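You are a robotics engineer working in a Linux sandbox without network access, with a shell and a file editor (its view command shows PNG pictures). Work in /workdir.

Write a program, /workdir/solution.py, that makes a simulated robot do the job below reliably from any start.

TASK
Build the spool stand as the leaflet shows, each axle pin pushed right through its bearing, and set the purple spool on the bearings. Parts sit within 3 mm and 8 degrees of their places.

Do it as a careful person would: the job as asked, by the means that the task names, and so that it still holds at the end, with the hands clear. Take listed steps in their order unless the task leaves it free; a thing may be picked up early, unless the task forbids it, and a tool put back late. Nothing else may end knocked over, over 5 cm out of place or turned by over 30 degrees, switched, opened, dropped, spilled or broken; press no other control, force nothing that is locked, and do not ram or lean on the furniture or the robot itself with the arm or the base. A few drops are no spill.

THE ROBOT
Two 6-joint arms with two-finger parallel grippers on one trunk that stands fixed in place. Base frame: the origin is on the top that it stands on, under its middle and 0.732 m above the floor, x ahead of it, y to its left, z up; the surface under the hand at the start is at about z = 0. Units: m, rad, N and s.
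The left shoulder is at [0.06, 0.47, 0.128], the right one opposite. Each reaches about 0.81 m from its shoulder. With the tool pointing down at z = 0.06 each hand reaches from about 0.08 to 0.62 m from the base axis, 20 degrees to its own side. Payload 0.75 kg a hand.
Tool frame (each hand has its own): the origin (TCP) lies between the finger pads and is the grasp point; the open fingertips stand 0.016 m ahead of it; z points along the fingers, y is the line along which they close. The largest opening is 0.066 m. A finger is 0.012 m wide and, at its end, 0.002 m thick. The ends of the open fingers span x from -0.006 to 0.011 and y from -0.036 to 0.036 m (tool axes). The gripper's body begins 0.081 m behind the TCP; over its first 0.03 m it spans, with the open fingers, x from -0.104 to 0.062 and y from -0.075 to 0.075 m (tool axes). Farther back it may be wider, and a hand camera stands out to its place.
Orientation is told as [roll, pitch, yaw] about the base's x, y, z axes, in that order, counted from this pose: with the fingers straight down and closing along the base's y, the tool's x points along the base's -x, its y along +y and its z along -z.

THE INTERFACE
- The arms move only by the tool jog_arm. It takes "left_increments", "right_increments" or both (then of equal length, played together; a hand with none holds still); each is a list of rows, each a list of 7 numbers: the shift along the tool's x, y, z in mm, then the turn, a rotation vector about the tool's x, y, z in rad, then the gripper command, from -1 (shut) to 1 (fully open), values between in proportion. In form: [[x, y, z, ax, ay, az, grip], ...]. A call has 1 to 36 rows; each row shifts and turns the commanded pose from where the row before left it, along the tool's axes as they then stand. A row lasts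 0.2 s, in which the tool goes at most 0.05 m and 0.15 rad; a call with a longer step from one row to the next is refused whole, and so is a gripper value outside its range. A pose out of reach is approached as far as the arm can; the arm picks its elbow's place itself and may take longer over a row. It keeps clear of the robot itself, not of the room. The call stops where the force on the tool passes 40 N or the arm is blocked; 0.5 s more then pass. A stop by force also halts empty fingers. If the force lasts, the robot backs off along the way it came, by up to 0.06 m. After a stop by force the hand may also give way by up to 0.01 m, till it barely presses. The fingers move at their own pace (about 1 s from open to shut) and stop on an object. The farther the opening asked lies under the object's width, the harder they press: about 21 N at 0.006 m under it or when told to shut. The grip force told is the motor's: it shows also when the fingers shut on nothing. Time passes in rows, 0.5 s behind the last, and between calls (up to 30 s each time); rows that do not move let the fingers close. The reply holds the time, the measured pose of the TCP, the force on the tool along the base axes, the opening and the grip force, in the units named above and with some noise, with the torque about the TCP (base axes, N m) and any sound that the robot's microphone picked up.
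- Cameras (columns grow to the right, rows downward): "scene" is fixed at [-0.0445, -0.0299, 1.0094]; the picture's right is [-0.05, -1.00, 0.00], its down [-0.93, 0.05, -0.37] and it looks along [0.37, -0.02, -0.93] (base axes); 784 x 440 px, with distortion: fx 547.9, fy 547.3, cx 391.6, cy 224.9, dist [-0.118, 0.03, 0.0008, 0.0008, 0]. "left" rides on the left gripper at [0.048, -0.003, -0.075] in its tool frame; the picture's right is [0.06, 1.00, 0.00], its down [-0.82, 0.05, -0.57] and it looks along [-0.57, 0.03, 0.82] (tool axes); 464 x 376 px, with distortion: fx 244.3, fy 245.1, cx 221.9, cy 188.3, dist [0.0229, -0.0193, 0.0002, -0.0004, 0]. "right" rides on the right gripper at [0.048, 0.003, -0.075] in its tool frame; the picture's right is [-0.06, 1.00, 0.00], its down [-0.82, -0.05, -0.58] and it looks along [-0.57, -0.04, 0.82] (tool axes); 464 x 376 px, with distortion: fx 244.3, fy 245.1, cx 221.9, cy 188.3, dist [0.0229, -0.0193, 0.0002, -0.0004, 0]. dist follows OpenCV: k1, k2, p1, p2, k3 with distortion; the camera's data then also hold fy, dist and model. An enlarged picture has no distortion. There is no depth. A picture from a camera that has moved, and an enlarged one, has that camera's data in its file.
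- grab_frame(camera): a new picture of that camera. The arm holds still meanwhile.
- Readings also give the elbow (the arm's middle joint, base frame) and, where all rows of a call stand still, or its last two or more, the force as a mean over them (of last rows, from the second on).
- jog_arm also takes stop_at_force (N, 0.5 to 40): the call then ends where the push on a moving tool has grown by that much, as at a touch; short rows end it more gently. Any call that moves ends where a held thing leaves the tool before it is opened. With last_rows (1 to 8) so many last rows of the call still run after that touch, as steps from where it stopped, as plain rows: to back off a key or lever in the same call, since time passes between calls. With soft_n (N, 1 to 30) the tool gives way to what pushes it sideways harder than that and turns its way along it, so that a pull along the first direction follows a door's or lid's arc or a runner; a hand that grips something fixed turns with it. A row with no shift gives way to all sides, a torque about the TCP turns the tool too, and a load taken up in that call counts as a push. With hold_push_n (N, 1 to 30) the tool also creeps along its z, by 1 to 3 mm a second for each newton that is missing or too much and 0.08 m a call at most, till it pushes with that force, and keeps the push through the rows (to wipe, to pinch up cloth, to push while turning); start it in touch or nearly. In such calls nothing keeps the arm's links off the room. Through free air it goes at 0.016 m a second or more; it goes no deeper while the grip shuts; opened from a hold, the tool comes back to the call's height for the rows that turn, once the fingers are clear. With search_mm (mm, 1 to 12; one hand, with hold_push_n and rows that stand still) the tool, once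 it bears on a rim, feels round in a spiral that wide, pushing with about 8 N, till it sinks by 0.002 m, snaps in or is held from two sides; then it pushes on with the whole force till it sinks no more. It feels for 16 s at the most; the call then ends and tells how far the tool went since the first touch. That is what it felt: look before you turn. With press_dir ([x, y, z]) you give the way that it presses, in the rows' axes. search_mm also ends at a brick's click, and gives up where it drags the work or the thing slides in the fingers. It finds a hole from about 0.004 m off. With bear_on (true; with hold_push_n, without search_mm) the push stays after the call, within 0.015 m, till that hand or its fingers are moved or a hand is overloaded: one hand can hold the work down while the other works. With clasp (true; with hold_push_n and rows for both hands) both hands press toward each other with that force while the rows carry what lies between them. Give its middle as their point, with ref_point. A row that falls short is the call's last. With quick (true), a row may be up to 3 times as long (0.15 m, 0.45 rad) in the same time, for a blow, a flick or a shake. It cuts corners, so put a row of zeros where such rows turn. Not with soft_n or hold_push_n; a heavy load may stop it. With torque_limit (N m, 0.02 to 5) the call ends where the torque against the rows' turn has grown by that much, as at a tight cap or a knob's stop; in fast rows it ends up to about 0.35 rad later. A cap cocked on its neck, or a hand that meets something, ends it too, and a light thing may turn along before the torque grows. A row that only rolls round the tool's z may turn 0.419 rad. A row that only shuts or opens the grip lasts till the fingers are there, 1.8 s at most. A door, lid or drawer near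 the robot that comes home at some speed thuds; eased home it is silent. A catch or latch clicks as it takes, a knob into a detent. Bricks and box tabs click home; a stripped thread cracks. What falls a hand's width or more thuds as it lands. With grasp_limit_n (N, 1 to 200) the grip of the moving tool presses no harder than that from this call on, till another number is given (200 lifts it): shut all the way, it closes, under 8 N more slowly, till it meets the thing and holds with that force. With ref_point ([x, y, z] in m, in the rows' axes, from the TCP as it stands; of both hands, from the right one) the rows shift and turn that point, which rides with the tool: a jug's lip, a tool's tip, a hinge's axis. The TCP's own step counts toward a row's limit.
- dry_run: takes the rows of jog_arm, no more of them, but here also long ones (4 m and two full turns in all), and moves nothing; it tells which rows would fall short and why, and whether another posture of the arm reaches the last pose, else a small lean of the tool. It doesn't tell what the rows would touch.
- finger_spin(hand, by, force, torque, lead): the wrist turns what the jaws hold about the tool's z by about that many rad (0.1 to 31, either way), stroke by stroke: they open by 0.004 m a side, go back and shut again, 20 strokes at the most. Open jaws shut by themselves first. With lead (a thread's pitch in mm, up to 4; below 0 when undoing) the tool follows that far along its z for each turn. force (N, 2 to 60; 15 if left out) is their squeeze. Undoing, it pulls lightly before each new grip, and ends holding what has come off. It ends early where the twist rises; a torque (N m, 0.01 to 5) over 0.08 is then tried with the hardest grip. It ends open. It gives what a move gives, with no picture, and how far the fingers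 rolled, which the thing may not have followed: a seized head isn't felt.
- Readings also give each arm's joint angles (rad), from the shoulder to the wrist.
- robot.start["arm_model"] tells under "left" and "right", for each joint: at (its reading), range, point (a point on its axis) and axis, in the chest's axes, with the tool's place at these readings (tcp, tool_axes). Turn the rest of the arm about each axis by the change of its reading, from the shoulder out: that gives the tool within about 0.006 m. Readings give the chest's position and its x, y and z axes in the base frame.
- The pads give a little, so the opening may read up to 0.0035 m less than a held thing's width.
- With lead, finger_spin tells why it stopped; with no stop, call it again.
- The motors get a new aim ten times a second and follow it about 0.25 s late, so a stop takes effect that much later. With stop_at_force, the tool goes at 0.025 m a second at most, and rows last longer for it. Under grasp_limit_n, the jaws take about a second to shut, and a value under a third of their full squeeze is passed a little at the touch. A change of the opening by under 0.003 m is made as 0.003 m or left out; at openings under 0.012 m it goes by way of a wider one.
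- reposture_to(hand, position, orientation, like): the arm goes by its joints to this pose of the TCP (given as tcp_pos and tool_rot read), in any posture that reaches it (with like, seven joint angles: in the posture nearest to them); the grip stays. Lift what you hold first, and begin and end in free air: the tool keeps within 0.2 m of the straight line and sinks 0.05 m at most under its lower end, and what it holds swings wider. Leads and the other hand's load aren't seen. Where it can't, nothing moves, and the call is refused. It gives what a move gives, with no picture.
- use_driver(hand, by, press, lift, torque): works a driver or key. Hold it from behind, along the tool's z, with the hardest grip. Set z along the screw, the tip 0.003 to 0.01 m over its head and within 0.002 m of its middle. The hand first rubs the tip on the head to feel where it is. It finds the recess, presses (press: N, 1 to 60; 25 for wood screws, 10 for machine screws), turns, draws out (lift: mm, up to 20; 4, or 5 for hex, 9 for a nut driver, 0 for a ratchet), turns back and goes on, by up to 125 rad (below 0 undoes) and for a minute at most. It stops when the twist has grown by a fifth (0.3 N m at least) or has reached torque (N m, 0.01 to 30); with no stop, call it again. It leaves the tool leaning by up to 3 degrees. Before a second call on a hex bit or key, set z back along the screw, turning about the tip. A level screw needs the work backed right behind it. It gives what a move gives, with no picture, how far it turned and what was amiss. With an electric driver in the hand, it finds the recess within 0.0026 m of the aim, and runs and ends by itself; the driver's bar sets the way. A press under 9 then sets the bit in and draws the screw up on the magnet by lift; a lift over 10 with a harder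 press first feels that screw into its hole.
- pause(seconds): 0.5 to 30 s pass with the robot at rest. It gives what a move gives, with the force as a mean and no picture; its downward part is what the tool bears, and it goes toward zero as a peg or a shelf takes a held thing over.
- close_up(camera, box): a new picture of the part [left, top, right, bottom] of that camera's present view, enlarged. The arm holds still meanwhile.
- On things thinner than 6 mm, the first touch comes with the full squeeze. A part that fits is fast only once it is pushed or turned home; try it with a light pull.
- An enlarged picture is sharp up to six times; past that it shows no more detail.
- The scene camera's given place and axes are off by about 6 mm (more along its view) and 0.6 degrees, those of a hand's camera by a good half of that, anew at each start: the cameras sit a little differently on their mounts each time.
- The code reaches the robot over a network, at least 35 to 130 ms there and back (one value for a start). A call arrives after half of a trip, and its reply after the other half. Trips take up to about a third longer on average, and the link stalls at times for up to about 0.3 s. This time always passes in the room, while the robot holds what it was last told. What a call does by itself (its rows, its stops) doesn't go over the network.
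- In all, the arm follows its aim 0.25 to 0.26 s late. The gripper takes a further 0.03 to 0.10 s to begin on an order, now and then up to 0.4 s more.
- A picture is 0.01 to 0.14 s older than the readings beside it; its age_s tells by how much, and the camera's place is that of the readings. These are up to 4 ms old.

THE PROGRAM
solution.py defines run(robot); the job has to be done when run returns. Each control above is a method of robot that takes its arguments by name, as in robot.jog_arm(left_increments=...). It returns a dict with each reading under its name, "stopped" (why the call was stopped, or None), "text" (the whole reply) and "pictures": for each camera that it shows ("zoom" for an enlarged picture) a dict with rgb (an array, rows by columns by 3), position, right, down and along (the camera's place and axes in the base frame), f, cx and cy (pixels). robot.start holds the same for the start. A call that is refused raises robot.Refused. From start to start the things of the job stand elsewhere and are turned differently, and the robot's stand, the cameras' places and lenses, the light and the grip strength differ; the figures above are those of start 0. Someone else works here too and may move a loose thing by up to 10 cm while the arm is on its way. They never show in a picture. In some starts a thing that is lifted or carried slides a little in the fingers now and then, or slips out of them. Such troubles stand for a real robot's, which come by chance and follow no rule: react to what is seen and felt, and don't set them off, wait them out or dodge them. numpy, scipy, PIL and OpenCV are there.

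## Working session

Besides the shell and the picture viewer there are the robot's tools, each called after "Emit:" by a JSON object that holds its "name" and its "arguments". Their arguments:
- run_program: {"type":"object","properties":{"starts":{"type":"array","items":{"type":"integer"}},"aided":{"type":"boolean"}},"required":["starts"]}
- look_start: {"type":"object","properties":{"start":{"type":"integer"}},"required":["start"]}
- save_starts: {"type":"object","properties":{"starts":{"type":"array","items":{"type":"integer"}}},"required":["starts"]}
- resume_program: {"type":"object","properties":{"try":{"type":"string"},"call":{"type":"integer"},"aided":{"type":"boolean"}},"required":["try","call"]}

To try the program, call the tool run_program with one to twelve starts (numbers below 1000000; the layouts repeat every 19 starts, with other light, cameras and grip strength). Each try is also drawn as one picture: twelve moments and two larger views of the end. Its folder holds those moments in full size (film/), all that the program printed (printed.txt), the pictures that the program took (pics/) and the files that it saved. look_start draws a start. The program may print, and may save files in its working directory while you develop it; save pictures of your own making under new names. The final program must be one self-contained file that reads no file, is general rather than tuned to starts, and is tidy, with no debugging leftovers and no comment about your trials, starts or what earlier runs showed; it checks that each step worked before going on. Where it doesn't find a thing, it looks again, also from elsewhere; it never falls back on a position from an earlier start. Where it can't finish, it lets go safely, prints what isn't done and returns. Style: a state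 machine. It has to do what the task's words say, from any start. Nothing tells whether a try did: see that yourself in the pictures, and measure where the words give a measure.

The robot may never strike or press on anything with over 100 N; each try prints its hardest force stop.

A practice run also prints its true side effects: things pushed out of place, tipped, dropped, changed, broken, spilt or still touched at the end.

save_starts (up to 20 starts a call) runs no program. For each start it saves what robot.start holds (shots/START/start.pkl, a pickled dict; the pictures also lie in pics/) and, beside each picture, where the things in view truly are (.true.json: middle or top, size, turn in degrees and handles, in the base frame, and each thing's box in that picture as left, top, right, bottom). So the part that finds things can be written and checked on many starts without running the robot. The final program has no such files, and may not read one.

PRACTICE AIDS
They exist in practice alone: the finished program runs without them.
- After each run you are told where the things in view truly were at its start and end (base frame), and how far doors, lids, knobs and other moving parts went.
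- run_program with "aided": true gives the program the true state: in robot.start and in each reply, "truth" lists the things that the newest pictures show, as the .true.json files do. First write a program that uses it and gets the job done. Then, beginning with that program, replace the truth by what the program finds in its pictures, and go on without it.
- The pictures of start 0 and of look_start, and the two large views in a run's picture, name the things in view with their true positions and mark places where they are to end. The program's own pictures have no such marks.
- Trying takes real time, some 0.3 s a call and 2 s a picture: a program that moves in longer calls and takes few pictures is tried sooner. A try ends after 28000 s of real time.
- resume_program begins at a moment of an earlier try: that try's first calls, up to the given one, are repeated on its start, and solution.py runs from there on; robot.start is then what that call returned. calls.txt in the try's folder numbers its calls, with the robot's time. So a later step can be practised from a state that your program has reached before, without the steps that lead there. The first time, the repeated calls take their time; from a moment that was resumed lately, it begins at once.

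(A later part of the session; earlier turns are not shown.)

```bash
cd /workdir; ls; ls dev dev/src; wc -l dev/src/*; cat dev/src/a_geom.py
```

```text
__pycache__
dev
pics
runs
shots
solution.py
start0
dev:
an_cal.py
an_cal2.py
an_db.py
basefit.py
calls.py
core.py
dbg.py
fit0.py
fitfing.py
kin.py
layouts.py
ld.py
lib0.py
mk.sh
mont.py
p_com.py
p_fing.py
p_t1.py
p_t2.py
p_t3.py
p_t4.py
pc.py
reach.py
rec.py
shapefit.py
src
src_old
t_scene.py
tr.sh
viz.py

dev/src:
a_geom.py
b_vision.py
b_wshapes.py
c_arm.py
d_hand.py
e_room.py
f_job.py
   97 dev/src/a_geom.py
  343 dev/src/b_vision.py
  194 dev/src/b_wshapes.py
  215 dev/src/c_arm.py
   84 dev/src/d_hand.py
   85 dev/src/e_room.py
  639 dev/src/f_job.py
 1657 total
"""Builds the spool stand: four bearings, four axle pins, then the spool on top.

Lengths are in mm and angles in rad. A pose is a 4 x 4 matrix; "a_in_b" takes points of frame a to frame b.
"""
import itertools

import cv2
import numpy as np
from scipy.spatial.transform import Rotation

inv = np.linalg.inv
norm = np.linalg.norm
rad = np.radians


# ---------------------------------------------------------------- geometry

def unit(v):
    return v / (norm(v, axis=-1, keepdims=True) + 1e-12)


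def shift(x=0.0, y=0.0, z=0.0):
    pose = np.eye(4)
    pose[:3, 3] = x, y, z
    return pose


def turn(x=0.0, y=0.0, z=0.0):
    pose = np.eye(4)
    pose[:3, :3] = cv2.Rodrigues(np.array([x, y, z], float))[0]
    return pose


def from_twist(twist):
    """The pose that shifts by the first three numbers and turns by the last three."""
    return shift(*twist[:3]) @ turn(*twist[3:])


def to_twist(pose):
    return np.r_[pose[:3, 3], Rotation.from_matrix(pose[:3, :3]).as_rotvec()]


def pose_of(axes, origin):
    pose = shift(*origin)
    pose[:3, :3] = Rotation.from_matrix(np.transpose(axes)).as_matrix()
    return pose


def apply(pose, points):
    return np.asarray(points, float) @ pose[:3, :3].T + pose[:3, 3]


def gap(pose, target):
    """Shift and turn from a pose to a target, along the world's axes."""
    return np.r_[target[:3, 3] - pose[:3, 3], Rotation.from_matrix(target[:3, :3] @ pose[:3, :3].T).as_rotvec()]


def heading(pose):
    return np.arctan2(pose[1, 0], pose[0, 0])


def wrap(angle, period=2 * np.pi):
    return (angle + period / 2) % period - period / 2


def box(low, high):
    return np.array(list(itertools.product(*zip(low, high))), float)


def ring(radius, y, count=48, phase=0.0):
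    """Points of a circle round the y axis."""
    angles = phase + np.arange(count) * 2 * np.pi / count
    return np.c_[radius * np.cos(angles), np.full(count, y), radius * np.sin(angles)]


def cylinder(radius, low, high):
    return np.vstack([ring(radius, low), ring(radius, high)])


def box_distance(points, low, high):
    """How far points lie outside a box; negative inside it."""
    beyond = np.maximum(np.subtract(low, points), np.subtract(points, high))
    return norm(np.maximum(beyond, 0), axis=-1) + np.minimum(beyond.max(-1), 0)


def levelled(pose):
    """The pose without its tilt."""
    return shift(*pose[:3, 3]) @ turn(z=heading(pose))


DOWN = turn(y=np.pi)


def posture(facing, lean=0):
    """A hand over its fingertips: its camera faces that way (degrees), and its body leans by that much the same way."""
    return turn(z=rad(facing)) @ turn(y=rad(lean)) @ DOWN
```

```bash
cd /workdir; cat dev/src/b_vision.py
```

```text
# ---------------------------------------------------------------- pictures

def ramp(x, low, high):
    return np.clip((x - low) / (high - low), 0, 1)


COLOURS = {
    "teal": lambda r, g, b: ramp(g - r, 0.16, 0.32) * ramp(b - g, 0.35, 0.2),
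    "yellow": lambda r, g, b: ramp(g - b, 0.14, 0.4) * ramp(g - r, 0.2, 0.08) * ramp(g - r, -0.55, -0.4),
    "purple": lambda r, g, b: ramp(b - g, 0.25, 0.45) * ramp(r - g, -0.05, 0.1),
    "red": lambda r, g, b: ramp(r - g, 0.3, 0.6) * ramp(r - b, 0.15, 0.4),
    "dark": lambda r, g, b: 5.6 - (r + g + b) / 3,
}


class View:
    """A picture with its camera."""

    def __init__(self, picture):
        self.rgb = np.asarray(picture["rgb"])
        self.height, self.width = self.rgb.shape[:2]
        self.focal = np.array([picture["f"], picture.get("fy", picture["f"])])
        self.centre = np.array([picture["cx"], picture["cy"]])
        self.dist = np.array(picture.get("dist", np.zeros(5)), float)
        self.pose = pose_of([picture["right"], picture["down"], picture["along"]], np.array(picture["position"]) * 1e3)
        self.tone = cv2.GaussianBlur(np.sqrt(self.rgb.astype(np.float32) + 4), (0, 0), 0.7)
        self.logs = np.log(cv2.GaussianBlur(self.rgb.astype(np.float32), (0, 0), 1.0) + 12)
        self.maps = {}

    def colour(self, name):
        """How much each pixel is of a colour, from 0 to 1."""
        if name not in self.maps:
            self.maps[name] = COLOURS[name](*np.moveaxis(self.logs, 2, 0)).astype(np.float32)
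        return self.maps[name]

    def project(self, points):
        k1, k2, p1, p2 = self.dist[:4]
        x, y = (points[:, :2] / np.maximum(points[:, 2:], 3)).T
        r = np.minimum(x * x + y * y, 2)
        gain = 1 + k1 * r + k2 * r * r
        return np.c_[x * gain + 2 * p1 * x * y + p2 * (r + 2 * x * x),
                     y * gain + 2 * p2 * x * y + p1 * (r + 2 * y * y)] * self.focal + self.centre

    def rays(self, pixels):
        matrix = np.array([[self.focal[0], 0, self.centre[0]], [0, self.focal[1], self.centre[1]], [0, 0, 1]])
        flat = cv2.undistortPoints(np.array(pixels, float).reshape(-1, 1, 2), matrix, self.dist)[:, 0]
        return np.c_[flat, np.ones(len(flat))]

    def on_level(self, pixels, camera, z):
        """Where the rays of these pixels meet the level z, for a camera at that pose."""
        rays = self.rays(pixels) @ camera[:3, :3].T
        return camera[:3, 3] + rays * ((z - camera[2, 3]) / np.minimum(rays[:, 2:], -1e-3))

    def shows(self, pixels, border=3):
        return np.all((pixels > border) & (pixels < np.array([self.width, self.height]) - 1 - border), axis=1)

    def mask(self, solids, grow=0):
        """The pixels covered by convex solids, each given by its corners in the camera's frame."""
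        mask = np.zeros((self.height, self.width), np.uint8)
        for corners in solids:
            if corners[:, 2].max() > 3:
                pixels = np.clip(self.project(corners), -2e4, 2e4)
                cv2.fillConvexPoly(mask, cv2.convexHull(np.rint(pixels * 8).astype(np.int32)), 1, cv2.LINE_8, 3)
        if grow:
            size = 2 * abs(grow) + 1
            mask = (cv2.dilate if grow > 0 else cv2.erode)(mask, cv2.getStructuringElement(cv2.MORPH_ELLIPSE, (size, size)))
        return mask > 0

    def at(self, image, pixels):
        columns, rows = np.rint(pixels).astype(int).T
        return image[np.clip(rows, 0, self.height - 1), np.clip(columns, 0, self.width - 1)]

    def patches(self, colour, hidden, join):
        """A mask for each patch of a colour; bits that lie within join pixels of each other count as one."""
        mask = (self.colour(colour) > 0.5) & ~hidden
        count, labels = cv2.connectedComponents(cv2.dilate(mask.astype(np.uint8), np.ones((join, join))))
        sizes = np.bincount(labels[mask], minlength=count)
        return [mask & (labels == i) for i in np.argsort(-sizes)[:40] if sizes[i] >= 12]

    def across(self, image, pixels, normals, reach):
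        """The image's values along each normal, averaged a little along the edge."""
        line = pixels[:, None] + np.arange(-reach, reach + 1)[:, None] * normals[:, None]
        along = np.c_[-normals[:, 1], normals[:, 0]][:, None]
        return np.mean([cv2.remap(image, (line + k * along).astype(np.float32), None, cv2.INTER_LINEAR,
                                  borderMode=cv2.BORDER_REPLICATE) for k in (-2, -1, 0, 1, 2)], axis=0)

    def seek_edges(self, pixels, normals, outer, colour, reach):
        """Along each normal: how far off the likeliest edge is, and how clear it is."""
        tone = self.across(self.tone, pixels, normals, reach + 2)
        slope = norm(tone[:, 2:] - tone[:, :-2], axis=2)
        before, middle, after = slope[:, :-2], slope[:, 1:-1], slope[:, 2:]
        share = self.across(self.colour(colour), pixels, normals, reach + 3)
        inside, outside = share[:, :-6], share[:, 6:]
        fitting = np.where(outer[:, None], ramp(inside - outside, 0.08, 0.4), ramp(np.maximum(inside, outside), 0.3, 0.6))
        offsets = np.arange(-reach, reach + 1)
        clear = fitting * ramp(middle, 0.12, 1.0) * (middle >= before) * (middle > after)
        score = clear * np.sqrt(middle) * np.exp(-(offsets / (0.8 * reach)) ** 2)
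        best = (np.arange(len(pixels)), score.argmax(1))
        fine = 0.5 * (before[best] - after[best]) / np.minimum(before[best] - 2 * middle[best] + after[best], -1e-6)
        return offsets[best[1]] + np.clip(fine, -0.5, 0.5), clear[best]


class Camera:
    """One of the robot's cameras."""

    def __init__(self, robot, name):
        self.robot, self.name = robot, name
        self.first = View(robot.start["pictures"][name])

    def picture(self):
        return View(self.robot.grab_frame(camera=self.name)["pictures"][self.name])

    def enlarged(self, points, margin):
        """An enlarged picture of some points of the camera's frame, with a margin in mm round them."""
        pixels, size = self.first.project(points), np.array([self.first.width, self.first.height])
        room = margin * self.first.focal[0] / max(points[:, 2].mean(), 20)
        low, high = np.maximum(pixels.min(0) - room, 0), np.minimum(pixels.max(0) + room, size)
        half = size / 2 * np.clip(((high - low) / size).max(), 1 / 6, 1)
        middle = np.clip((low + high) / 2, half, size - half)
        frame = np.rint(np.r_[middle - half, middle + half]).astype(int).tolist()
        return View(self.robot.close_up(camera=self.name, box=frame)["pictures"]["zoom"])


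def middle_of(mask):
    moments = cv2.moments(mask.view(np.uint8), True)
    return np.array([moments["m10"], moments["m01"]]) / max(moments["m00"], 1)


def rim_of(view, corners, pose, spacing=4.0):
    """Points along a convex solid's outline: in its own frame, in the picture, and their outward normals there."""
    pixels = view.project(apply(pose, corners))
    first = cv2.convexHull(pixels.astype(np.float32), returnPoints=False)[:, 0]
    second = np.roll(first, -1)
    lengths = np.minimum(norm(pixels[second] - pixels[first], axis=1), 900)
    ends = np.cumsum(lengths)
    marks = np.arange(spacing / 2, ends[-1], spacing)
    side = np.searchsorted(ends, marks)
    part = ((ends[side] - marks) / lengths[side])[:, None]
    points = corners[first[side]] * part + corners[second[side]] * (1 - part)
    way = unit(pixels[second[side]] - pixels[first[side]])
    return points, view.project(apply(pose, points)), np.c_[way[:, 1], -way[:, 0]]


class Shape:
    """A thing of one colour, made of convex solids; its outline is what the camera follows.

    rests are the poses in which it can lie on a level, and usable picks the outline's points that count.
    """

    def __init__(self, colour, solids, rests=(), usable=None):
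        self.colour, self.solids, self.rests, self.usable = colour, solids, rests, usable

    def placed(self, pose):
        return [apply(pose, corners) for corners in self.solids]

    def distance(self, points):
        """How far points of its own frame lie from the thing, taken as a cylinder."""
        corners = np.vstack(self.solids)
        radius = norm(corners[:, ::2], axis=1).max()
        return box_distance(np.c_[norm(points[:, ::2], axis=1), points[:, 1]],
                            [-radius, corners[:, 1].min()], [radius, corners[:, 1].max()])

    def parts(self, eye):
        """The solids that show the colour to that eye, and those of another colour that stand in front of them."""
        return self.solids, []

    def region(self, view, pose):
        shown, covered = (view.mask([apply(pose, c) for c in solids]) for solids in self.parts(inv(pose)[:3, 3]))
        return shown & ~covered

    def outline(self, view, pose):
        """Points of the outline in the thing's frame, with outward normals in the picture."""
        solids, covers = self.parts(inv(pose)[:3, 3])
        placed, points, normals = [apply(pose, corners) for corners in solids + covers], [], []
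        for i, corners in enumerate(solids + covers):
            own, pixels, out = rim_of(view, corners, pose)
            beside = view.at(view.mask(placed[:i] + placed[i + 1:]), pixels + 2 * out)
            keep, sign = (~beside, 1) if i < len(solids) else (beside, -1)
            points.append(own[keep])
            normals.append(sign * out[keep])
        points, normals = np.vstack(points), np.vstack(normals)
        keep = self.usable(points) if self.usable else np.ones(len(points), bool)
        return points[keep], normals[keep], np.ones(keep.sum(), bool)

    edges = outline


class Fit:
    """Where a thing is in a camera's frame, and how well the picture bears that out."""

    def __init__(self, pose, support=0.0, count=0, covariance=None):
        self.pose, self.support, self.count, self.covariance = pose, support, count, covariance


def track(views, shape, pose, sigmas, reaches, blockers=(), expected=None):
    """Fits a shape's pose to the edges in pictures taken from one place.

    sigmas tell how far the pose may stray from the expected one, along and about the thing's own axes;
    reaches are the search widths of the rounds, in mm; blockers are solids that may hide the thing.
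    """
    expected = pose if expected is None else expected
    blocked = [view.mask(blockers, 3 + int(view.focal[0] / 300)) for view in views]
    prior = 1 / np.r_[sigmas, 0.4]
    nudges = [from_twist(twist) for twist in np.diag([1e-2] * 3 + [1e-4] * 3)]
    swell, fit = 0.0, Fit(pose)
    for reach_mm in reaches:
        found = []
        for view, hidden in zip(views, blocked):
            points, normals, outer = (shape.outline if reach_mm > 2 else shape.edges)(view, pose)
            pixels = view.project(apply(pose, points))
            keep = view.shows(pixels) & ~view.at(hidden, pixels) & (apply(pose, points)[:, 2] > 20)
            if keep.sum() < 5:
                continue
            points, normals, outer, pixels = points[keep], normals[keep], outer[keep], pixels[keep]
            scale = view.focal[0] / np.median(apply(pose, points)[:, 2])
            reach = int(np.clip(reach_mm * scale, 3, 60))
            offsets, clear = view.seek_edges(pixels, normals, outer, shape.colour, reach)
            edges = pixels + offsets[:, None] * normals
            clear = clear * view.shows(edges) * ~view.at(hidden, edges)
            found.append((view, points, normals, outer, edges, clear, max(0.45, reach / 8), max(1.2, 0.35 * scale)))
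        if not found:
            return Fit(pose)

        def misses(trial):
            return np.concatenate([((f[0].project(apply(trial, f[1])) - f[4]) * f[2]).sum(1) for f in found])

        outer, clear = (np.concatenate([f[k] for f in found]) for k in (3, 5))
        noise, allowed = (np.concatenate([np.full(len(f[1]), f[k]) for f in found]) for k in (6, 7))
        for widening in (4, 2, 1):
            miss = misses(pose)
            jacobian = np.c_[np.transpose([misses(pose @ n) - miss for n in nudges]) / ([1e-2] * 3 + [1e-4] * 3), outer]
            miss = miss + swell * outer
            weight = clear / (1 + (miss / (noise * widening)) ** 2) / (3 * noise) ** 2
            information = (jacobian.T * weight) @ jacobian + np.diag(prior ** 2)
            strayed = np.r_[to_twist(inv(expected) @ pose), swell]
            step = -np.linalg.solve(information, jacobian.T @ (weight * miss) + prior ** 2 * strayed)
            pose, swell = pose @ from_twist(step[:6]), swell + step[6]
        agrees = (np.abs(misses(pose) + swell * outer) < allowed) & (clear > 0.05)
        fit = Fit(pose, agrees[outer].mean() if outer.any() else 0.0, int(agrees.sum()), inv(information)[:6, :6])
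        fit.swell, fit.found = swell, found
    return fit


def slide(view, shape, pose, reach, blockers=()):
    """Shifts a pose across the line of sight, by up to reach, to where the shape covers its colour best."""
    pixels = int(min(reach * view.focal[0] / pose[2, 3], 200))
    small = max(1, pixels // 20)
    region = shape.region(view, pose)
    stencil = 2.0 * region - cv2.dilate(region.view(np.uint8), np.ones((5 + 4 * small,) * 2))
    evidence = (2 * view.colour(shape.colour) - 1) * ~view.mask(blockers, 2)
    stencil, evidence = (cv2.resize(a.astype(np.float32), None, fx=1 / small, fy=1 / small, interpolation=cv2.INTER_AREA)
                         for a in (stencil, evidence))
    score = cv2.matchTemplate(np.pad(evidence, pixels // small), stencil, cv2.TM_CCORR)
    moved = (np.array(cv2.minMaxLoc(score)[3]) - pixels // small) * small
    return shift(*moved / view.focal * pose[2, 3]) @ pose



def resting(pose, across, up, tilt, spin):
    """Sigmas along and about a thing's own axes, from those along and about the level's."""
    share = pose[:3, :3].T ** 2
    return np.sqrt(np.r_[share @ np.square([across, across, up]), share @ np.square([tilt, tilt, spin])])


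class Look:
    """Pictures from one place, with the camera's pose in the world and the solids that block its view."""

    def __init__(self, view, camera, blockers=()):
        self.view, self.views, self.camera, self.blockers = view, [view], camera, list(blockers)

    def blocked_by(self, solids):
        return self.blockers + [apply(inv(self.camera), corners) for corners in solids]

    def find(self, shape, place, sigmas, reaches, sweep=0, hidden_by=()):
        """Fits a shape that is expected at a place of the world, after a sweep over that many mm round it."""
        expected, blockers = inv(self.camera) @ place, self.blocked_by(hidden_by)
        first = slide(self.view, shape, expected, sweep, blockers) if sweep else expected
        fit = track(self.views, shape, first, sigmas, reaches, blockers, expected)
        fit.place = self.camera @ fit.pose
        return fit

    def spot(self, shape, level, least=0.5):
        """The places of all things of a shape, the best match first; level gives the ground's height at a point, or None."""
        view, hidden, found = self.view, self.view.mask(self.blockers, 3), []
        for patch in view.patches(shape.colour, hidden, 5):
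            matches = [self.match(shape, rest, patch, hidden, level) for rest in shape.rests]
            found.append(max(matches, key=lambda match: match[0]))
        return [place for overlap, place in sorted(found, key=lambda match: -match[0]) if overlap > least]

    def match(self, shape, rest, patch, hidden, level):
        """Lays a shape, resting in a given way, over a patch; tells how well the two overlap, and where it is then."""
        view, middle = self.view, middle_of(patch)
        ground = level(view.on_level([middle], self.camera, rest[2, 3])[0])
        if ground is None:
            return 0.0, None
        height = ground + rest[2, 3]
        aim = view.on_level([middle], self.camera, height)[0]
        place = shift(aim[0], aim[1], ground) @ rest
        for _ in range(3):
            region = shape.region(view, inv(self.camera) @ place) & ~hidden
            if not 0.2 < np.count_nonzero(region) / np.count_nonzero(patch) < 5:
                return 0.0, None
            place = shift(*aim - view.on_level([middle_of(region)], self.camera, height)[0]) @ place
        in_sight = view.shows(view.project(apply(inv(self.camera), place[None, :3, 3])))[0]
        return in_sight * np.count_nonzero(region & patch) / np.count_nonzero(region | patch), place

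    def sees(self, points, hidden_by=(), border=3):
        """Which of some points of the world the first picture shows, and their pixels."""
        points = apply(inv(self.camera), points)
        pixels = self.view.project(points)
        seen = self.view.shows(pixels, border) & (points[:, 2] > 0.7 * norm(points[:, :2], axis=1))
        return seen & ~self.view.at(self.view.mask(self.blocked_by(hidden_by), 4), pixels), pixels

    def tiles(self, camera, points):
        """Enlarged looks that between them show those of the points that are in sight, the first points first."""
        points = points[self.sees(points)[0]]
        while len(points):
            tile = Look(camera.enlarged(apply(inv(self.camera), points[:1]), 80), self.camera, self.blockers)
            yield tile
            points = points[1:][~tile.sees(points[1:], border=15)[0]]

    def top_view(self, points, hidden_by=()):
        """The brightness, as a logarithm, at a grid of points of the world; nan where they are not seen."""
        seen, pixels = self.sees(points.reshape(-1, 3), hidden_by)
        return np.where(seen, self.view.at(self.view.logs.mean(2), pixels), np.nan).reshape(points.shape[:2])


def grid(half_x, half_y, step):
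    """Points of a level sheet round the origin, as rows by columns by 3."""
    x, y = np.meshgrid(*(np.arange(-(half // step), half // step + 1) * step for half in (half_x, half_y)), indexing="ij")
    return np.stack([x, y, 0 * x], axis=2).astype(float)


def inside(points, half_x, half_y):
    return (np.abs(points[..., 0]) <= half_x) & (np.abs(points[..., 1]) <= half_y)


def best_place(evidence, points, stencil):
    """Where on a grid of points a stencil fits the evidence best: its score and that point."""
    stencil = stencil.astype(np.float32)
    score = cv2.filter2D(np.nan_to_num(evidence).astype(np.float32), -1, stencil, borderType=cv2.BORDER_CONSTANT)
    return score.max() / stencil[stencil > 0].sum(), points.reshape(-1, 3)[score.argmax()]
```

```bash
cd /workdir; cat dev/src/b_wshapes.py dev/src/c_arm.py
```

```text
# ---------------------------------------------------------------- the things

BOARD_Z = 9.0
FINGERTIP = shift(2.5, 0, 16)

RAIL_Y, RAIL_HALF, SLOT_HALF, RAIL_END, RAIL_TOP = 23.5, 7.97, 3.8, 55.0, 25.7
PLATE_X, PLATE_Y, PLATE_TOP = 62.0, 48.0, 4.19
AXLE_X, AXLE_Z = 36.0, 17.9
WALL_Y = RAIL_Y + RAIL_HALF


def finger(width, side, length=70.0):
    """One finger's wedge, in the frame between the fingertips."""
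    return np.array([[x, side * (width / 2 + y), -back] for back in (0, length)
                     for x in (5.04 + 0.188 * back, -5.04 - 0.36 * back) for y in (0.097 * back, 1.68 + 0.444 * back)])


def fingers(width):
    return Shape("dark", [finger(width, 1), finger(width, -1)],
                 usable=lambda p: p[:, 2] > np.where(p[:, 0] > 0, -30, -44))


def hand_solids(width):
    """What of a hand its own camera sees: the fingers and their carriers."""
    return [finger(width, side) for side in (1, -1)] + [
        box([-30, side * (width / 2 + 7), -80], [20, side * (width / 2 + 90), -55]) for side in (1, -1)]


def hand_points(width):
    """Points all over a hand: fingers, rail, camera, side block, motor and wrist."""
    wedges = [finger(width, side, length)[4:] for side in (1, -1) for length in (0, 10, 20, 35, 50, 70)]
    blocks = [([-20, -76, -110], [20, 76, -86]), ([20, -8, -104], [58, 8, -85]), ([-120, -21, -150], [-70, 21, -106]),
              ([-70, -18, -145], [10, 18, -110]), ([-40, -40, -235], [36, 40, -145])]
    return np.vstack(wedges + [list(itertools.product(*(np.linspace(a, b, int((b - a) / 22) + 2) for a, b in zip(*block))))
                               for block in blocks])


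class Stand(Shape):
    """The teal base: origin under its middle, x along the rails."""

    def __init__(self):
        round_edge = [(1.5 - 1.5 * np.cos(a), z + 1.5 * np.sin(a * way))
                      for z, way in ((1.5, -1), (PLATE_TOP - 1.5, 1)) for a in np.linspace(0, np.pi / 2, 4)]
        solids = [np.array([[sx * (PLATE_X - inset), sy * (PLATE_Y - inset), z]
                            for inset, z in round_edge for sx in (-1, 1) for sy in (-1, 1)])]
        self.lines, self.blocks = [], []
        for rail in (-RAIL_Y, RAIL_Y):
            solids.append(box([-RAIL_END, rail - SLOT_HALF, 2], [RAIL_END, rail + SLOT_HALF, 18.9]))
            for side in (-1, 1):
                out, brim, slot = (rail + side * y for y in (RAIL_HALF, SLOT_HALF + 1.5, SLOT_HALF))
                profile = [(out, PLATE_TOP), (out, RAIL_TOP), (brim, RAIL_TOP), (slot, RAIL_TOP - 1.5)]
                solids.append(np.array([[x, y, z] for x in (-RAIL_END, RAIL_END) for y, z in profile + [(slot, 2)]]))
                self.blocks.append((min(out, slot), max(out, slot)))
                self.lines += [((-RAIL_END, y, z), (RAIL_END, y, z), 40) for y, z in profile]
                self.lines += [((x, out, PLATE_TOP), (x, out, RAIL_TOP), 8) for x in (-RAIL_END, RAIL_END)]
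                self.lines += [((x, out, RAIL_TOP), (x, brim, RAIL_TOP), 2) for x in (-RAIL_END, RAIL_END)]
            self.lines += [((x, rail - RAIL_HALF, PLATE_TOP), (x, rail + RAIL_HALF, PLATE_TOP), 6) for x in (-RAIL_END, RAIL_END)]
        super().__init__("teal", solids, [turn(z=rad(a)) for a in range(-90, 90, 15)])

    def distance(self, points):
        return np.minimum(box_distance(points, [-PLATE_X, -PLATE_Y, 0], [PLATE_X, PLATE_Y, PLATE_TOP]),
                          box_distance(points, [-RAIL_END, -WALL_Y, 0], [RAIL_END, WALL_Y, AXLE_Z + BEARING_RADIUS]))

    def behind_wall(self, points, eye):
        hidden, way = np.zeros(len(points), bool), eye - points
        for low, high in self.blocks:
            ends = (np.array([[-RAIL_END + 0.2, low + 0.2, 0], [RAIL_END - 0.2, high - 0.2, RAIL_TOP - 0.8]])[:, None] - points) / way
            hidden |= np.maximum(ends.min(0).max(1), 0) < ends.max(0).min(1)
        return hidden

    def edges(self, view, pose):
        eye = inv(pose)[:3, 3] + 1e-6
        points = [np.linspace(a, b, 2 * count + 1)[1::2] for a, b, count in self.lines]
        tangents = [np.tile(np.subtract(b, a), (count, 1)) for a, b, count in self.lines]
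        for side, x in itertools.product((-1, 1), (-AXLE_X, AXLE_X)):
            if side * eye[1] > WALL_Y + 10:
                points.append(ring(5.13, side * WALL_Y, 20) + [x, 0, AXLE_Z])
                tangents.append(ring(1, 0, 20, np.pi / 2))
        points, tangents = np.vstack(points), unit(np.vstack(tangents))
        pixels = view.project(apply(pose, points))
        way = unit(view.project(apply(pose, points + 0.1 * tangents)) - pixels)
        keep = ~self.behind_wall(points, eye) & view.at(view.mask(self.placed(pose), -2), pixels)
        inner = points[keep], np.c_[way[:, 1], -way[:, 0]][keep], np.zeros(keep.sum(), bool)
        return tuple(np.concatenate(pair) for pair in zip(self.outline(view, pose), inner))


STAND = Stand()

# A pin's origin is where its shaft leaves the head, and the shaft runs along +y.
HEAD_LENGTH, HEAD_WIDTH, SHAFT_LENGTH = 14.1, 15.0, 16.55
HEAD = np.vstack([ring((HEAD_WIDTH / 2 - 0.93 * (1 - np.cos(a))) / np.cos(np.pi / 8), y + way * 0.93 * np.sin(a), 8, np.pi / 8)
                  for y, way in ((0.93 - HEAD_LENGTH, -1), (-0.93, 1)) for a in np.linspace(0, np.pi / 2, 4)])
SHAFT = np.vstack([ring(3.92, -1), ring(3.92, SHAFT_LENGTH - 1.93), ring(2.56, SHAFT_LENGTH)])
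PIN = Shape("yellow", [HEAD, SHAFT], [shift(z=HEAD_WIDTH / 2) @ turn(z=rad(a)) for a in range(0, 360, 15)]
            + [shift(z=HEAD_LENGTH) @ turn(z=rad(a)) @ turn(x=np.pi / 2) for a in (0, 22)])


class PinHead(Shape):
    """The head of a pin that is in its hole; the edges of its top flat tell how it is turned."""

    def __init__(self):
        super().__init__("yellow", [HEAD], usable=lambda p: (p[:, 1] < -1) | (np.abs(p[:, 0]) > 4.5))

    def edges(self, view, pose):
        corners = ring(HEAD_WIDTH / 2 / np.cos(np.pi / 8), 0, 8, np.pi / 8)
        corners = corners[corners @ unit(inv(pose)[:3, 3] * [1, 0, 1]) > 5]
        points = np.array([corner - [0, y, 0] for corner in corners for y in np.linspace(2, HEAD_LENGTH - 2, 15)])
        way = unit(view.project(apply(pose, points + [0, 0.1, 0])) - view.project(apply(pose, points)))
        inner = points, np.c_[way[:, 1], -way[:, 0]], np.zeros(len(points), bool)
        return tuple(np.concatenate(pair) for pair in zip(self.outline(view, pose), inner))


PIN_HEAD = PinHead()

# The origin of a bearing and of the spool is its middle, and its axis is y.
BEARING_RADIUS, BEARING_WIDTH = 11.0, 7.0
SPOOL_RADIUS, SPOOL_WIDTH, FLANGE, WINDING_RADIUS = 70.0, 50.0, 3.0, 58.0
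SPOOL_Z = AXLE_Z + np.sqrt((SPOOL_RADIUS + BEARING_RADIUS) ** 2 - AXLE_X ** 2)


class Bearing(Shape):
    """Known by the red seal on the face that is turned to the camera."""

    def __init__(self):
        super().__init__("red", [cylinder(BEARING_RADIUS, -BEARING_WIDTH / 2, BEARING_WIDTH / 2)],
                         [shift(z=BEARING_RADIUS) @ turn(z=rad(a)) for a in range(-90, 90, 15)]
                         + [shift(z=BEARING_WIDTH / 2) @ turn(x=np.pi / 2)])

    def parts(self, eye):
        face = np.copysign(BEARING_WIDTH / 2, eye[1])
        return [ring(9.3, face)], [ring(6.0, face)]


class Spool(Shape):
    """Known by the purple winding, part of which the nearer flange hides."""

    def __init__(self):
        super().__init__("purple", [cylinder(SPOOL_RADIUS, -SPOOL_WIDTH / 2, SPOOL_WIDTH / 2)],
                         [shift(z=SPOOL_RADIUS) @ turn(z=rad(a)) for a in range(-90, 90, 10)])

    def parts(self, eye):
        inner, side = SPOOL_WIDTH / 2 - FLANGE, np.sign(eye[1])
        flange = cylinder(SPOOL_RADIUS, side * inner, side * SPOOL_WIDTH / 2)
        return [cylinder(WINDING_RADIUS, -inner, inner)], [flange] if abs(eye[1]) > inner else []


BEARING, SPOOL = Bearing(), Spool()


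BOARD_X, BOARD_Y = 145.0, 350.0
CHOCK_X, CHOCK_HALF, CHOCK_Y, CHOCK_TOP = 33.5, 4.5, 35.0, 6.0


def find_board(look):
    """The light kit board on the darker table: how clearly it shows, and the pose of its top."""
    points, sheet, found = grid(500, 700, 4) + [350, 0, BOARD_Z], grid(400, 400, 4), []
    light = look.top_view(points)
    edges = np.nan_to_num(light - np.nanmedian(light)).astype(np.float32)
    edges = np.clip(cv2.GaussianBlur(edges, (0, 0), 0.7) - cv2.GaussianBlur(edges, (0, 0), 3), -0.15, 0.15) / 0.15
    for angle in rad(np.arange(-45, 46)):
        own = apply(turn(z=-angle), sheet)
        rims = [inside(own, BOARD_X + more, BOARD_Y + more) * 1.0 for more in (-10, 0, 10)]
        score, point = best_place(edges, points, 2 * rims[1] - rims[0] - rims[2])
        found.append((score / 2, shift(*point) @ turn(z=angle)))
    return max(found, key=lambda item: item[0])


def darkness(light):
    """1 where a top view of the board shows something dark, 0 on the bare board, nan where it shows nothing."""
    return ramp(np.nanpercentile(light, 70) - light, 0.35, 0.65)


def find_chocks(dark, points):
    """The middle between the two dark chocks, from the darkness at a 2 mm grid of points along the board's axes."""
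    sheet = grid(CHOCK_X + 14, CHOCK_Y + 10, 2)
    sheet[..., 0] = np.abs(sheet[..., 0]) - CHOCK_X
    bars, around = inside(sheet, CHOCK_HALF, CHOCK_Y), inside(sheet, CHOCK_HALF + 8, CHOCK_Y + 8)
    return best_place(dark, points, bars - (around & ~bars) * 0.6)


def shows_seated_bearing(look, stand, seat):
    """Whether there is steel where a seated bearing's top would be, and the teal stand all round it."""
    view, pose = look.views[-1], inv(look.camera) @ stand
    body = BEARING.solids[0]
    grow = int(1.5 * view.focal[0] / (pose @ seat)[2, 3]) + 1
    free = ~view.mask(look.blockers, grow)
    top = view.mask([apply(pose @ seat, body[body[:, 2] > 7])], -grow // 2) & free
    around = view.mask(STAND.placed(pose), -grow) & free & view.mask([apply(pose @ seat, body)], 6 * grow)
    around &= ~view.mask([apply(pose @ seat, body)], 2 * grow)
    teal = view.colour("teal")
    shares = teal[top].sum() / max(top.sum(), 1), teal[around].sum() / max(around.sum(), 1)
    look.shares = shares
    return top.any() and shares[0] < 0.4 and shares[1] > 0.85

# ---------------------------------------------------------------- arms

JOINTS = [0, 1, 3, 4, 5, 6]
OPEN = 66.0
ROW_SHIFT, ROW_TURN = 40.0, 0.135
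SAG_PER_TORQUE = np.array([0, -3.2, -1.5, -17.0, -8.0, 0]) * 1e-3
FRICTION = np.array([2.5, 12.0, 7.5, 3.5, 4.5, 4.0]) * 1e-3
FRICTION_PER_TORQUE = np.array([0, 1.2, 0, 0, 0, 0]) * 1e-3
LEAST_STEP = np.array([3.0, 4.0, 4.0, 3.5, 4.0, 4.0]) * 1e-3


class Trouble(Exception):
    """A step did not come off."""


class Chain:
    """The kinematics of one arm."""

    def __init__(self, start, name):
        model = start["arm_model"][name]
        chest = np.array(start["chest position"])
        self.zero = np.array(model["at"])[JOINTS]
        self.points = (np.array(model["point"])[JOINTS] + chest) * 1e3
        self.axes = unit(np.array(model["axis"])[JOINTS])
        self.limits = np.array(model["range"])[JOINTS]
        self.tool = pose_of(model["tool_axes"], (np.array(model["tcp"]) + chest) * 1e3)

    def forward(self, q):
        """The tool's pose, its Jacobian and a point on each joint's axis."""
        pose, axes, points = np.eye(4), np.empty((6, 3)), np.empty((6, 3))
        for i in range(6):
            axes[i], points[i] = pose[:3, :3] @ self.axes[i], apply(pose, self.points[i])
            link = turn(*self.axes[i] * (q[i] - self.zero[i]))
            link[:3, 3] = self.points[i] - link[:3, :3] @ self.points[i]
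            pose = pose @ link
        pose = pose @ self.tool
        return pose, np.vstack([np.cross(axes, pose[:3, 3] - points).T, axes.T]), points

    def inverse(self, target, q):
        """Joint angles near q that give the pose, or None."""
        scale = np.array([1e-3, 1e-3, 1e-3, 1, 1, 1])
        for _ in range(40):
            pose, jacobian, _ = self.forward(q)
            error, jacobian = gap(pose, target) * scale, jacobian * scale[:, None]
            if np.abs(error).max() < 1e-5:
                return q
            step = np.linalg.solve(jacobian.T @ jacobian + 1e-6 * np.eye(6), jacobian.T @ error)
            q = q + step * min(1, 0.3 / np.abs(step).max())
        return None

    def allows(self, q, margin):
        """Whether the joints keep a margin from their ends, and the elbow from being straight."""
        return q is not None and q[2] > 0.3 + margin and bool(
            np.all(q > self.limits[:, 0] + margin) and np.all(q < self.limits[:, 1] - margin))

    def torques(self, q, load=0.0):
        """Roughly what gravity puts on each joint, in N m."""
        pose, jacobian, points = self.forward(q)
        masses = ((2, (points[1] + points[2]) / 2, 1.0), (3, (points[2] + points[3]) / 2, 0.8),
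                  (6, apply(pose, [0, 0, -110]), 0.9), (6, pose[:3, 3], load))
        torques = np.zeros(6)
        for count, centre, mass in masses:
            moments = np.cross(centre - points[:count], [0, 0, -9.81e-3 * mass])
            torques[:count] += (jacobian[3:, :count].T * moments).sum(1)
        return torques


class Drive:
    """Moves one arm so that its readings come to rest where asked, in spite of sag and friction."""

    def __init__(self, robot, name):
        self.robot, self.name = robot, name
        self.chain, self.body = Chain(robot.start, name), Chain(robot.start, name)
        self.shoulder = self.chain.points[1]
        self.body.tool = self.body.tool @ FINGERTIP
        self.read(robot.start)
        self.command = self.chain.forward(self.q)[0]
        self.opening = OPEN
        self.load = 0.0
        self.learnt = {1: np.zeros(6), -1: np.zeros(6)}
        self.synced = False

    def read(self, reply):
        pose = shift(*np.array(reply[self.name + "_tcp_pos"]) * 1e3)
        pose[:3, :3] = Rotation.from_euler("xyz", reply[self.name + "_tool_rot"]).as_matrix() @ DOWN[:3, :3]
        angles = np.array(reply[self.name + "_joint angles"])[JOINTS]
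        exact = self.chain.inverse(pose, angles)
        self.q = angles if exact is None else exact
        self.width = reply[self.name + "_width"] * 1e3
        self.force = np.array(reply[self.name + "_wrist_force"])

    def lead(self, q, ways):
        """How far the command has to lie from q for joints that go the given ways (-1, 0 or 1)."""
        torques = self.chain.torques(q, self.load)
        middle = SAG_PER_TORQUE * torques + (self.learnt[1] + self.learnt[-1]) / 2
        half = FRICTION + FRICTION_PER_TORQUE * np.abs(torques) + (self.learnt[1] - self.learnt[-1]) / 2
        return middle + ways * half

    def rows_to(self, pose):
        twist = to_twist(inv(self.command) @ pose)
        count = int(max(norm(twist[:3]) / 48, norm(twist[3:]) / 0.147)) + 1
        start, rows = self.command, []
        for i in range(1, count + 1):
            command = start @ from_twist(twist * i / count)
            rows.append([*map(float, to_twist(inv(self.command) @ command)), float(self.opening / OPEN * 2 - 1)])
            self.command = command
        return rows

    def play(self, rows):
        for i in range(0, len(rows), 36):
            reply = self.robot.jog_arm(**{self.name + "_increments": rows[i:i + 36]})
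            self.read(reply)
            if reply["stopped"] or "out of reach" in reply["text"]:
                self.command, self.synced = self.chain.forward(self.q)[0], False
                raise Trouble(f"the {self.name} hand stopped: {reply['stopped'] or 'out of reach'}")

    def follow(self, path, opening=None, free=True):
        """Goes through joint angles, one row each. In free air it learns from where it comes to rest."""
        self.opening = self.opening if opening is None else opening
        rows, start, last, ways = [], self.q, self.q, np.zeros(6)
        for q in path:
            moving = np.abs(q - last) > 1e-3
            ways = np.where(moving, np.sign(q - last), ways)
            last = np.where(moving, q, last)
            rows += self.rows_to(self.chain.forward(q + self.lead(q, ways))[0])
        rows += self.rows_to(self.command) + self.rows_to(self.chain.forward(path[-1] + self.lead(path[-1], 0))[0])
        self.play(rows)
        if free and not self.synced:
            self.reposture(path[-1])
        elif free:
            error = np.clip(path[-1] - self.q, -0.012, 0.012)
            for way in (1, -1):
                self.learnt[way] += 0.3 * error * (ways == way) * (np.abs(path[-1] - start) > 0.6 * LEAST_STEP)

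    def reposture(self, q):
        """Goes to joint angles by the joints, which also tells the commanded pose anew."""
        pose = self.chain.forward(q + self.lead(q, 0))[0]
        angles = Rotation.from_matrix(pose[:3, :3] @ DOWN[:3, :3].T).as_euler("xyz")
        self.read(self.robot.reposture_to(hand=self.name, position=(pose[:3, 3] / 1e3).tolist(),
                                          orientation=angles.tolist(), like=np.insert(q, 2, 0).tolist()))
        self.command, self.synced = pose, True

    def grip(self, opening):
        self.opening = opening
        self.play(self.rows_to(self.command))

    def tip(self, q=None):
        """Where the fingertips truly are, as far as that is known."""
        return self.body.forward(self.q if q is None else q)[0]

    def solve(self, target, margin):
        """Joint angles that put the fingertips at a pose, or None."""
        x, y, _ = target[:3, 3] - self.shoulder
        q = np.array([np.arctan2(y, x) * self.chain.axes[0, 2], 0.3, 1.3, 0, 1.5, 0])
        pose, jacobian, _ = self.body.forward(q)
        q[5] = heading(inv(pose) @ target) * (jacobian[3:, 5] @ pose[:3, 2])
        q = self.body.inverse(target, q)
        return wrap(q) if q is not None and self.chain.allows(wrap(q), margin) else None

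    def line(self, q, target, step=ROW_SHIFT):
        """Joint angles that take the fingertips from those of q straight to a pose, or None."""
        start, path = self.tip(q), []
        way = gap(start, target)
        count = int(max(norm(way[:3]) / step, norm(way[3:]) / ROW_TURN)) + 1
        for part in np.arange(1, count + 1) / count:
            pose = turn(*way[3:] * part) @ start
            pose[:3, 3] = start[:3, 3] + way[:3] * part
            q = self.body.inverse(pose, q)
            if not self.chain.allows(q, 0.0):
                return None
            path.append(q)
        return path

    def swing(self, q, target):
        """Joint angles that go evenly from q to others."""
        poses = [self.tip(between) for between in np.linspace(q, target, 9)]
        steps = np.array([gap(a, b) for a, b in zip(poses, poses[1:])])
        count = int(8 * max(norm(steps[:, :3], axis=1).max() / ROW_SHIFT, norm(steps[:, 3:], axis=1).max() / ROW_TURN)) + 1
        return list(np.linspace(q, target, count + 1))

    def go(self, target, step=ROW_SHIFT, opening=None, free=True):
        path = self.line(self.q, target, step)
        if path is None:
            raise Trouble(f"the {self.name} hand cannot reach {target[:3, 3].round()}")
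        self.follow(path, opening, free)

    def settle(self, target, slack, point=(0, 0, 0), axes=np.eye(3), tries=6):
        """Nudges till a point that rides with the fingertips is within slack of its place, along the given axes."""
        for _ in range(tries + 1):
            tip = self.tip()
            lever = np.cross(np.eye(3), tip[:3, :3] @ np.array(point, float)).T
            weights = np.block([[axes.T, axes.T @ lever], [np.zeros((3, 3)), np.eye(3)]])
            weights /= np.r_[slack, [rad(1.5)] * 3][:, None]
            error = weights @ gap(tip, target)
            if np.abs(error).max() < 1 or _ == tries or not self.nudge(error, weights):
                return np.abs(error).max() < 1.5

    def nudge(self, error, weights):
        """One small step against a weighted error, by those joints alone that can make it in spite of stiction."""
        jacobian = weights @ self.body.forward(self.q)[1]
        best = (error @ error, None)
        for chosen in itertools.product((False, True), repeat=6):
            chosen, step = np.array(chosen), np.zeros(6)
            if not chosen.any():
                continue
            step[chosen] = np.linalg.lstsq(jacobian[:, chosen], error, rcond=None)[0]
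            step[chosen] = np.sign(step[chosen]) * np.maximum(np.abs(step), LEAST_STEP)[chosen]
            cost = ((error - jacobian @ step) ** 2).sum() + ((jacobian * 0.4 * LEAST_STEP * chosen) ** 2).sum()
            if cost < best[0]:
                best = (cost, step)
        if best[1] is not None:
            self.follow([self.q + best[1]])
        return best[1] is not None
```

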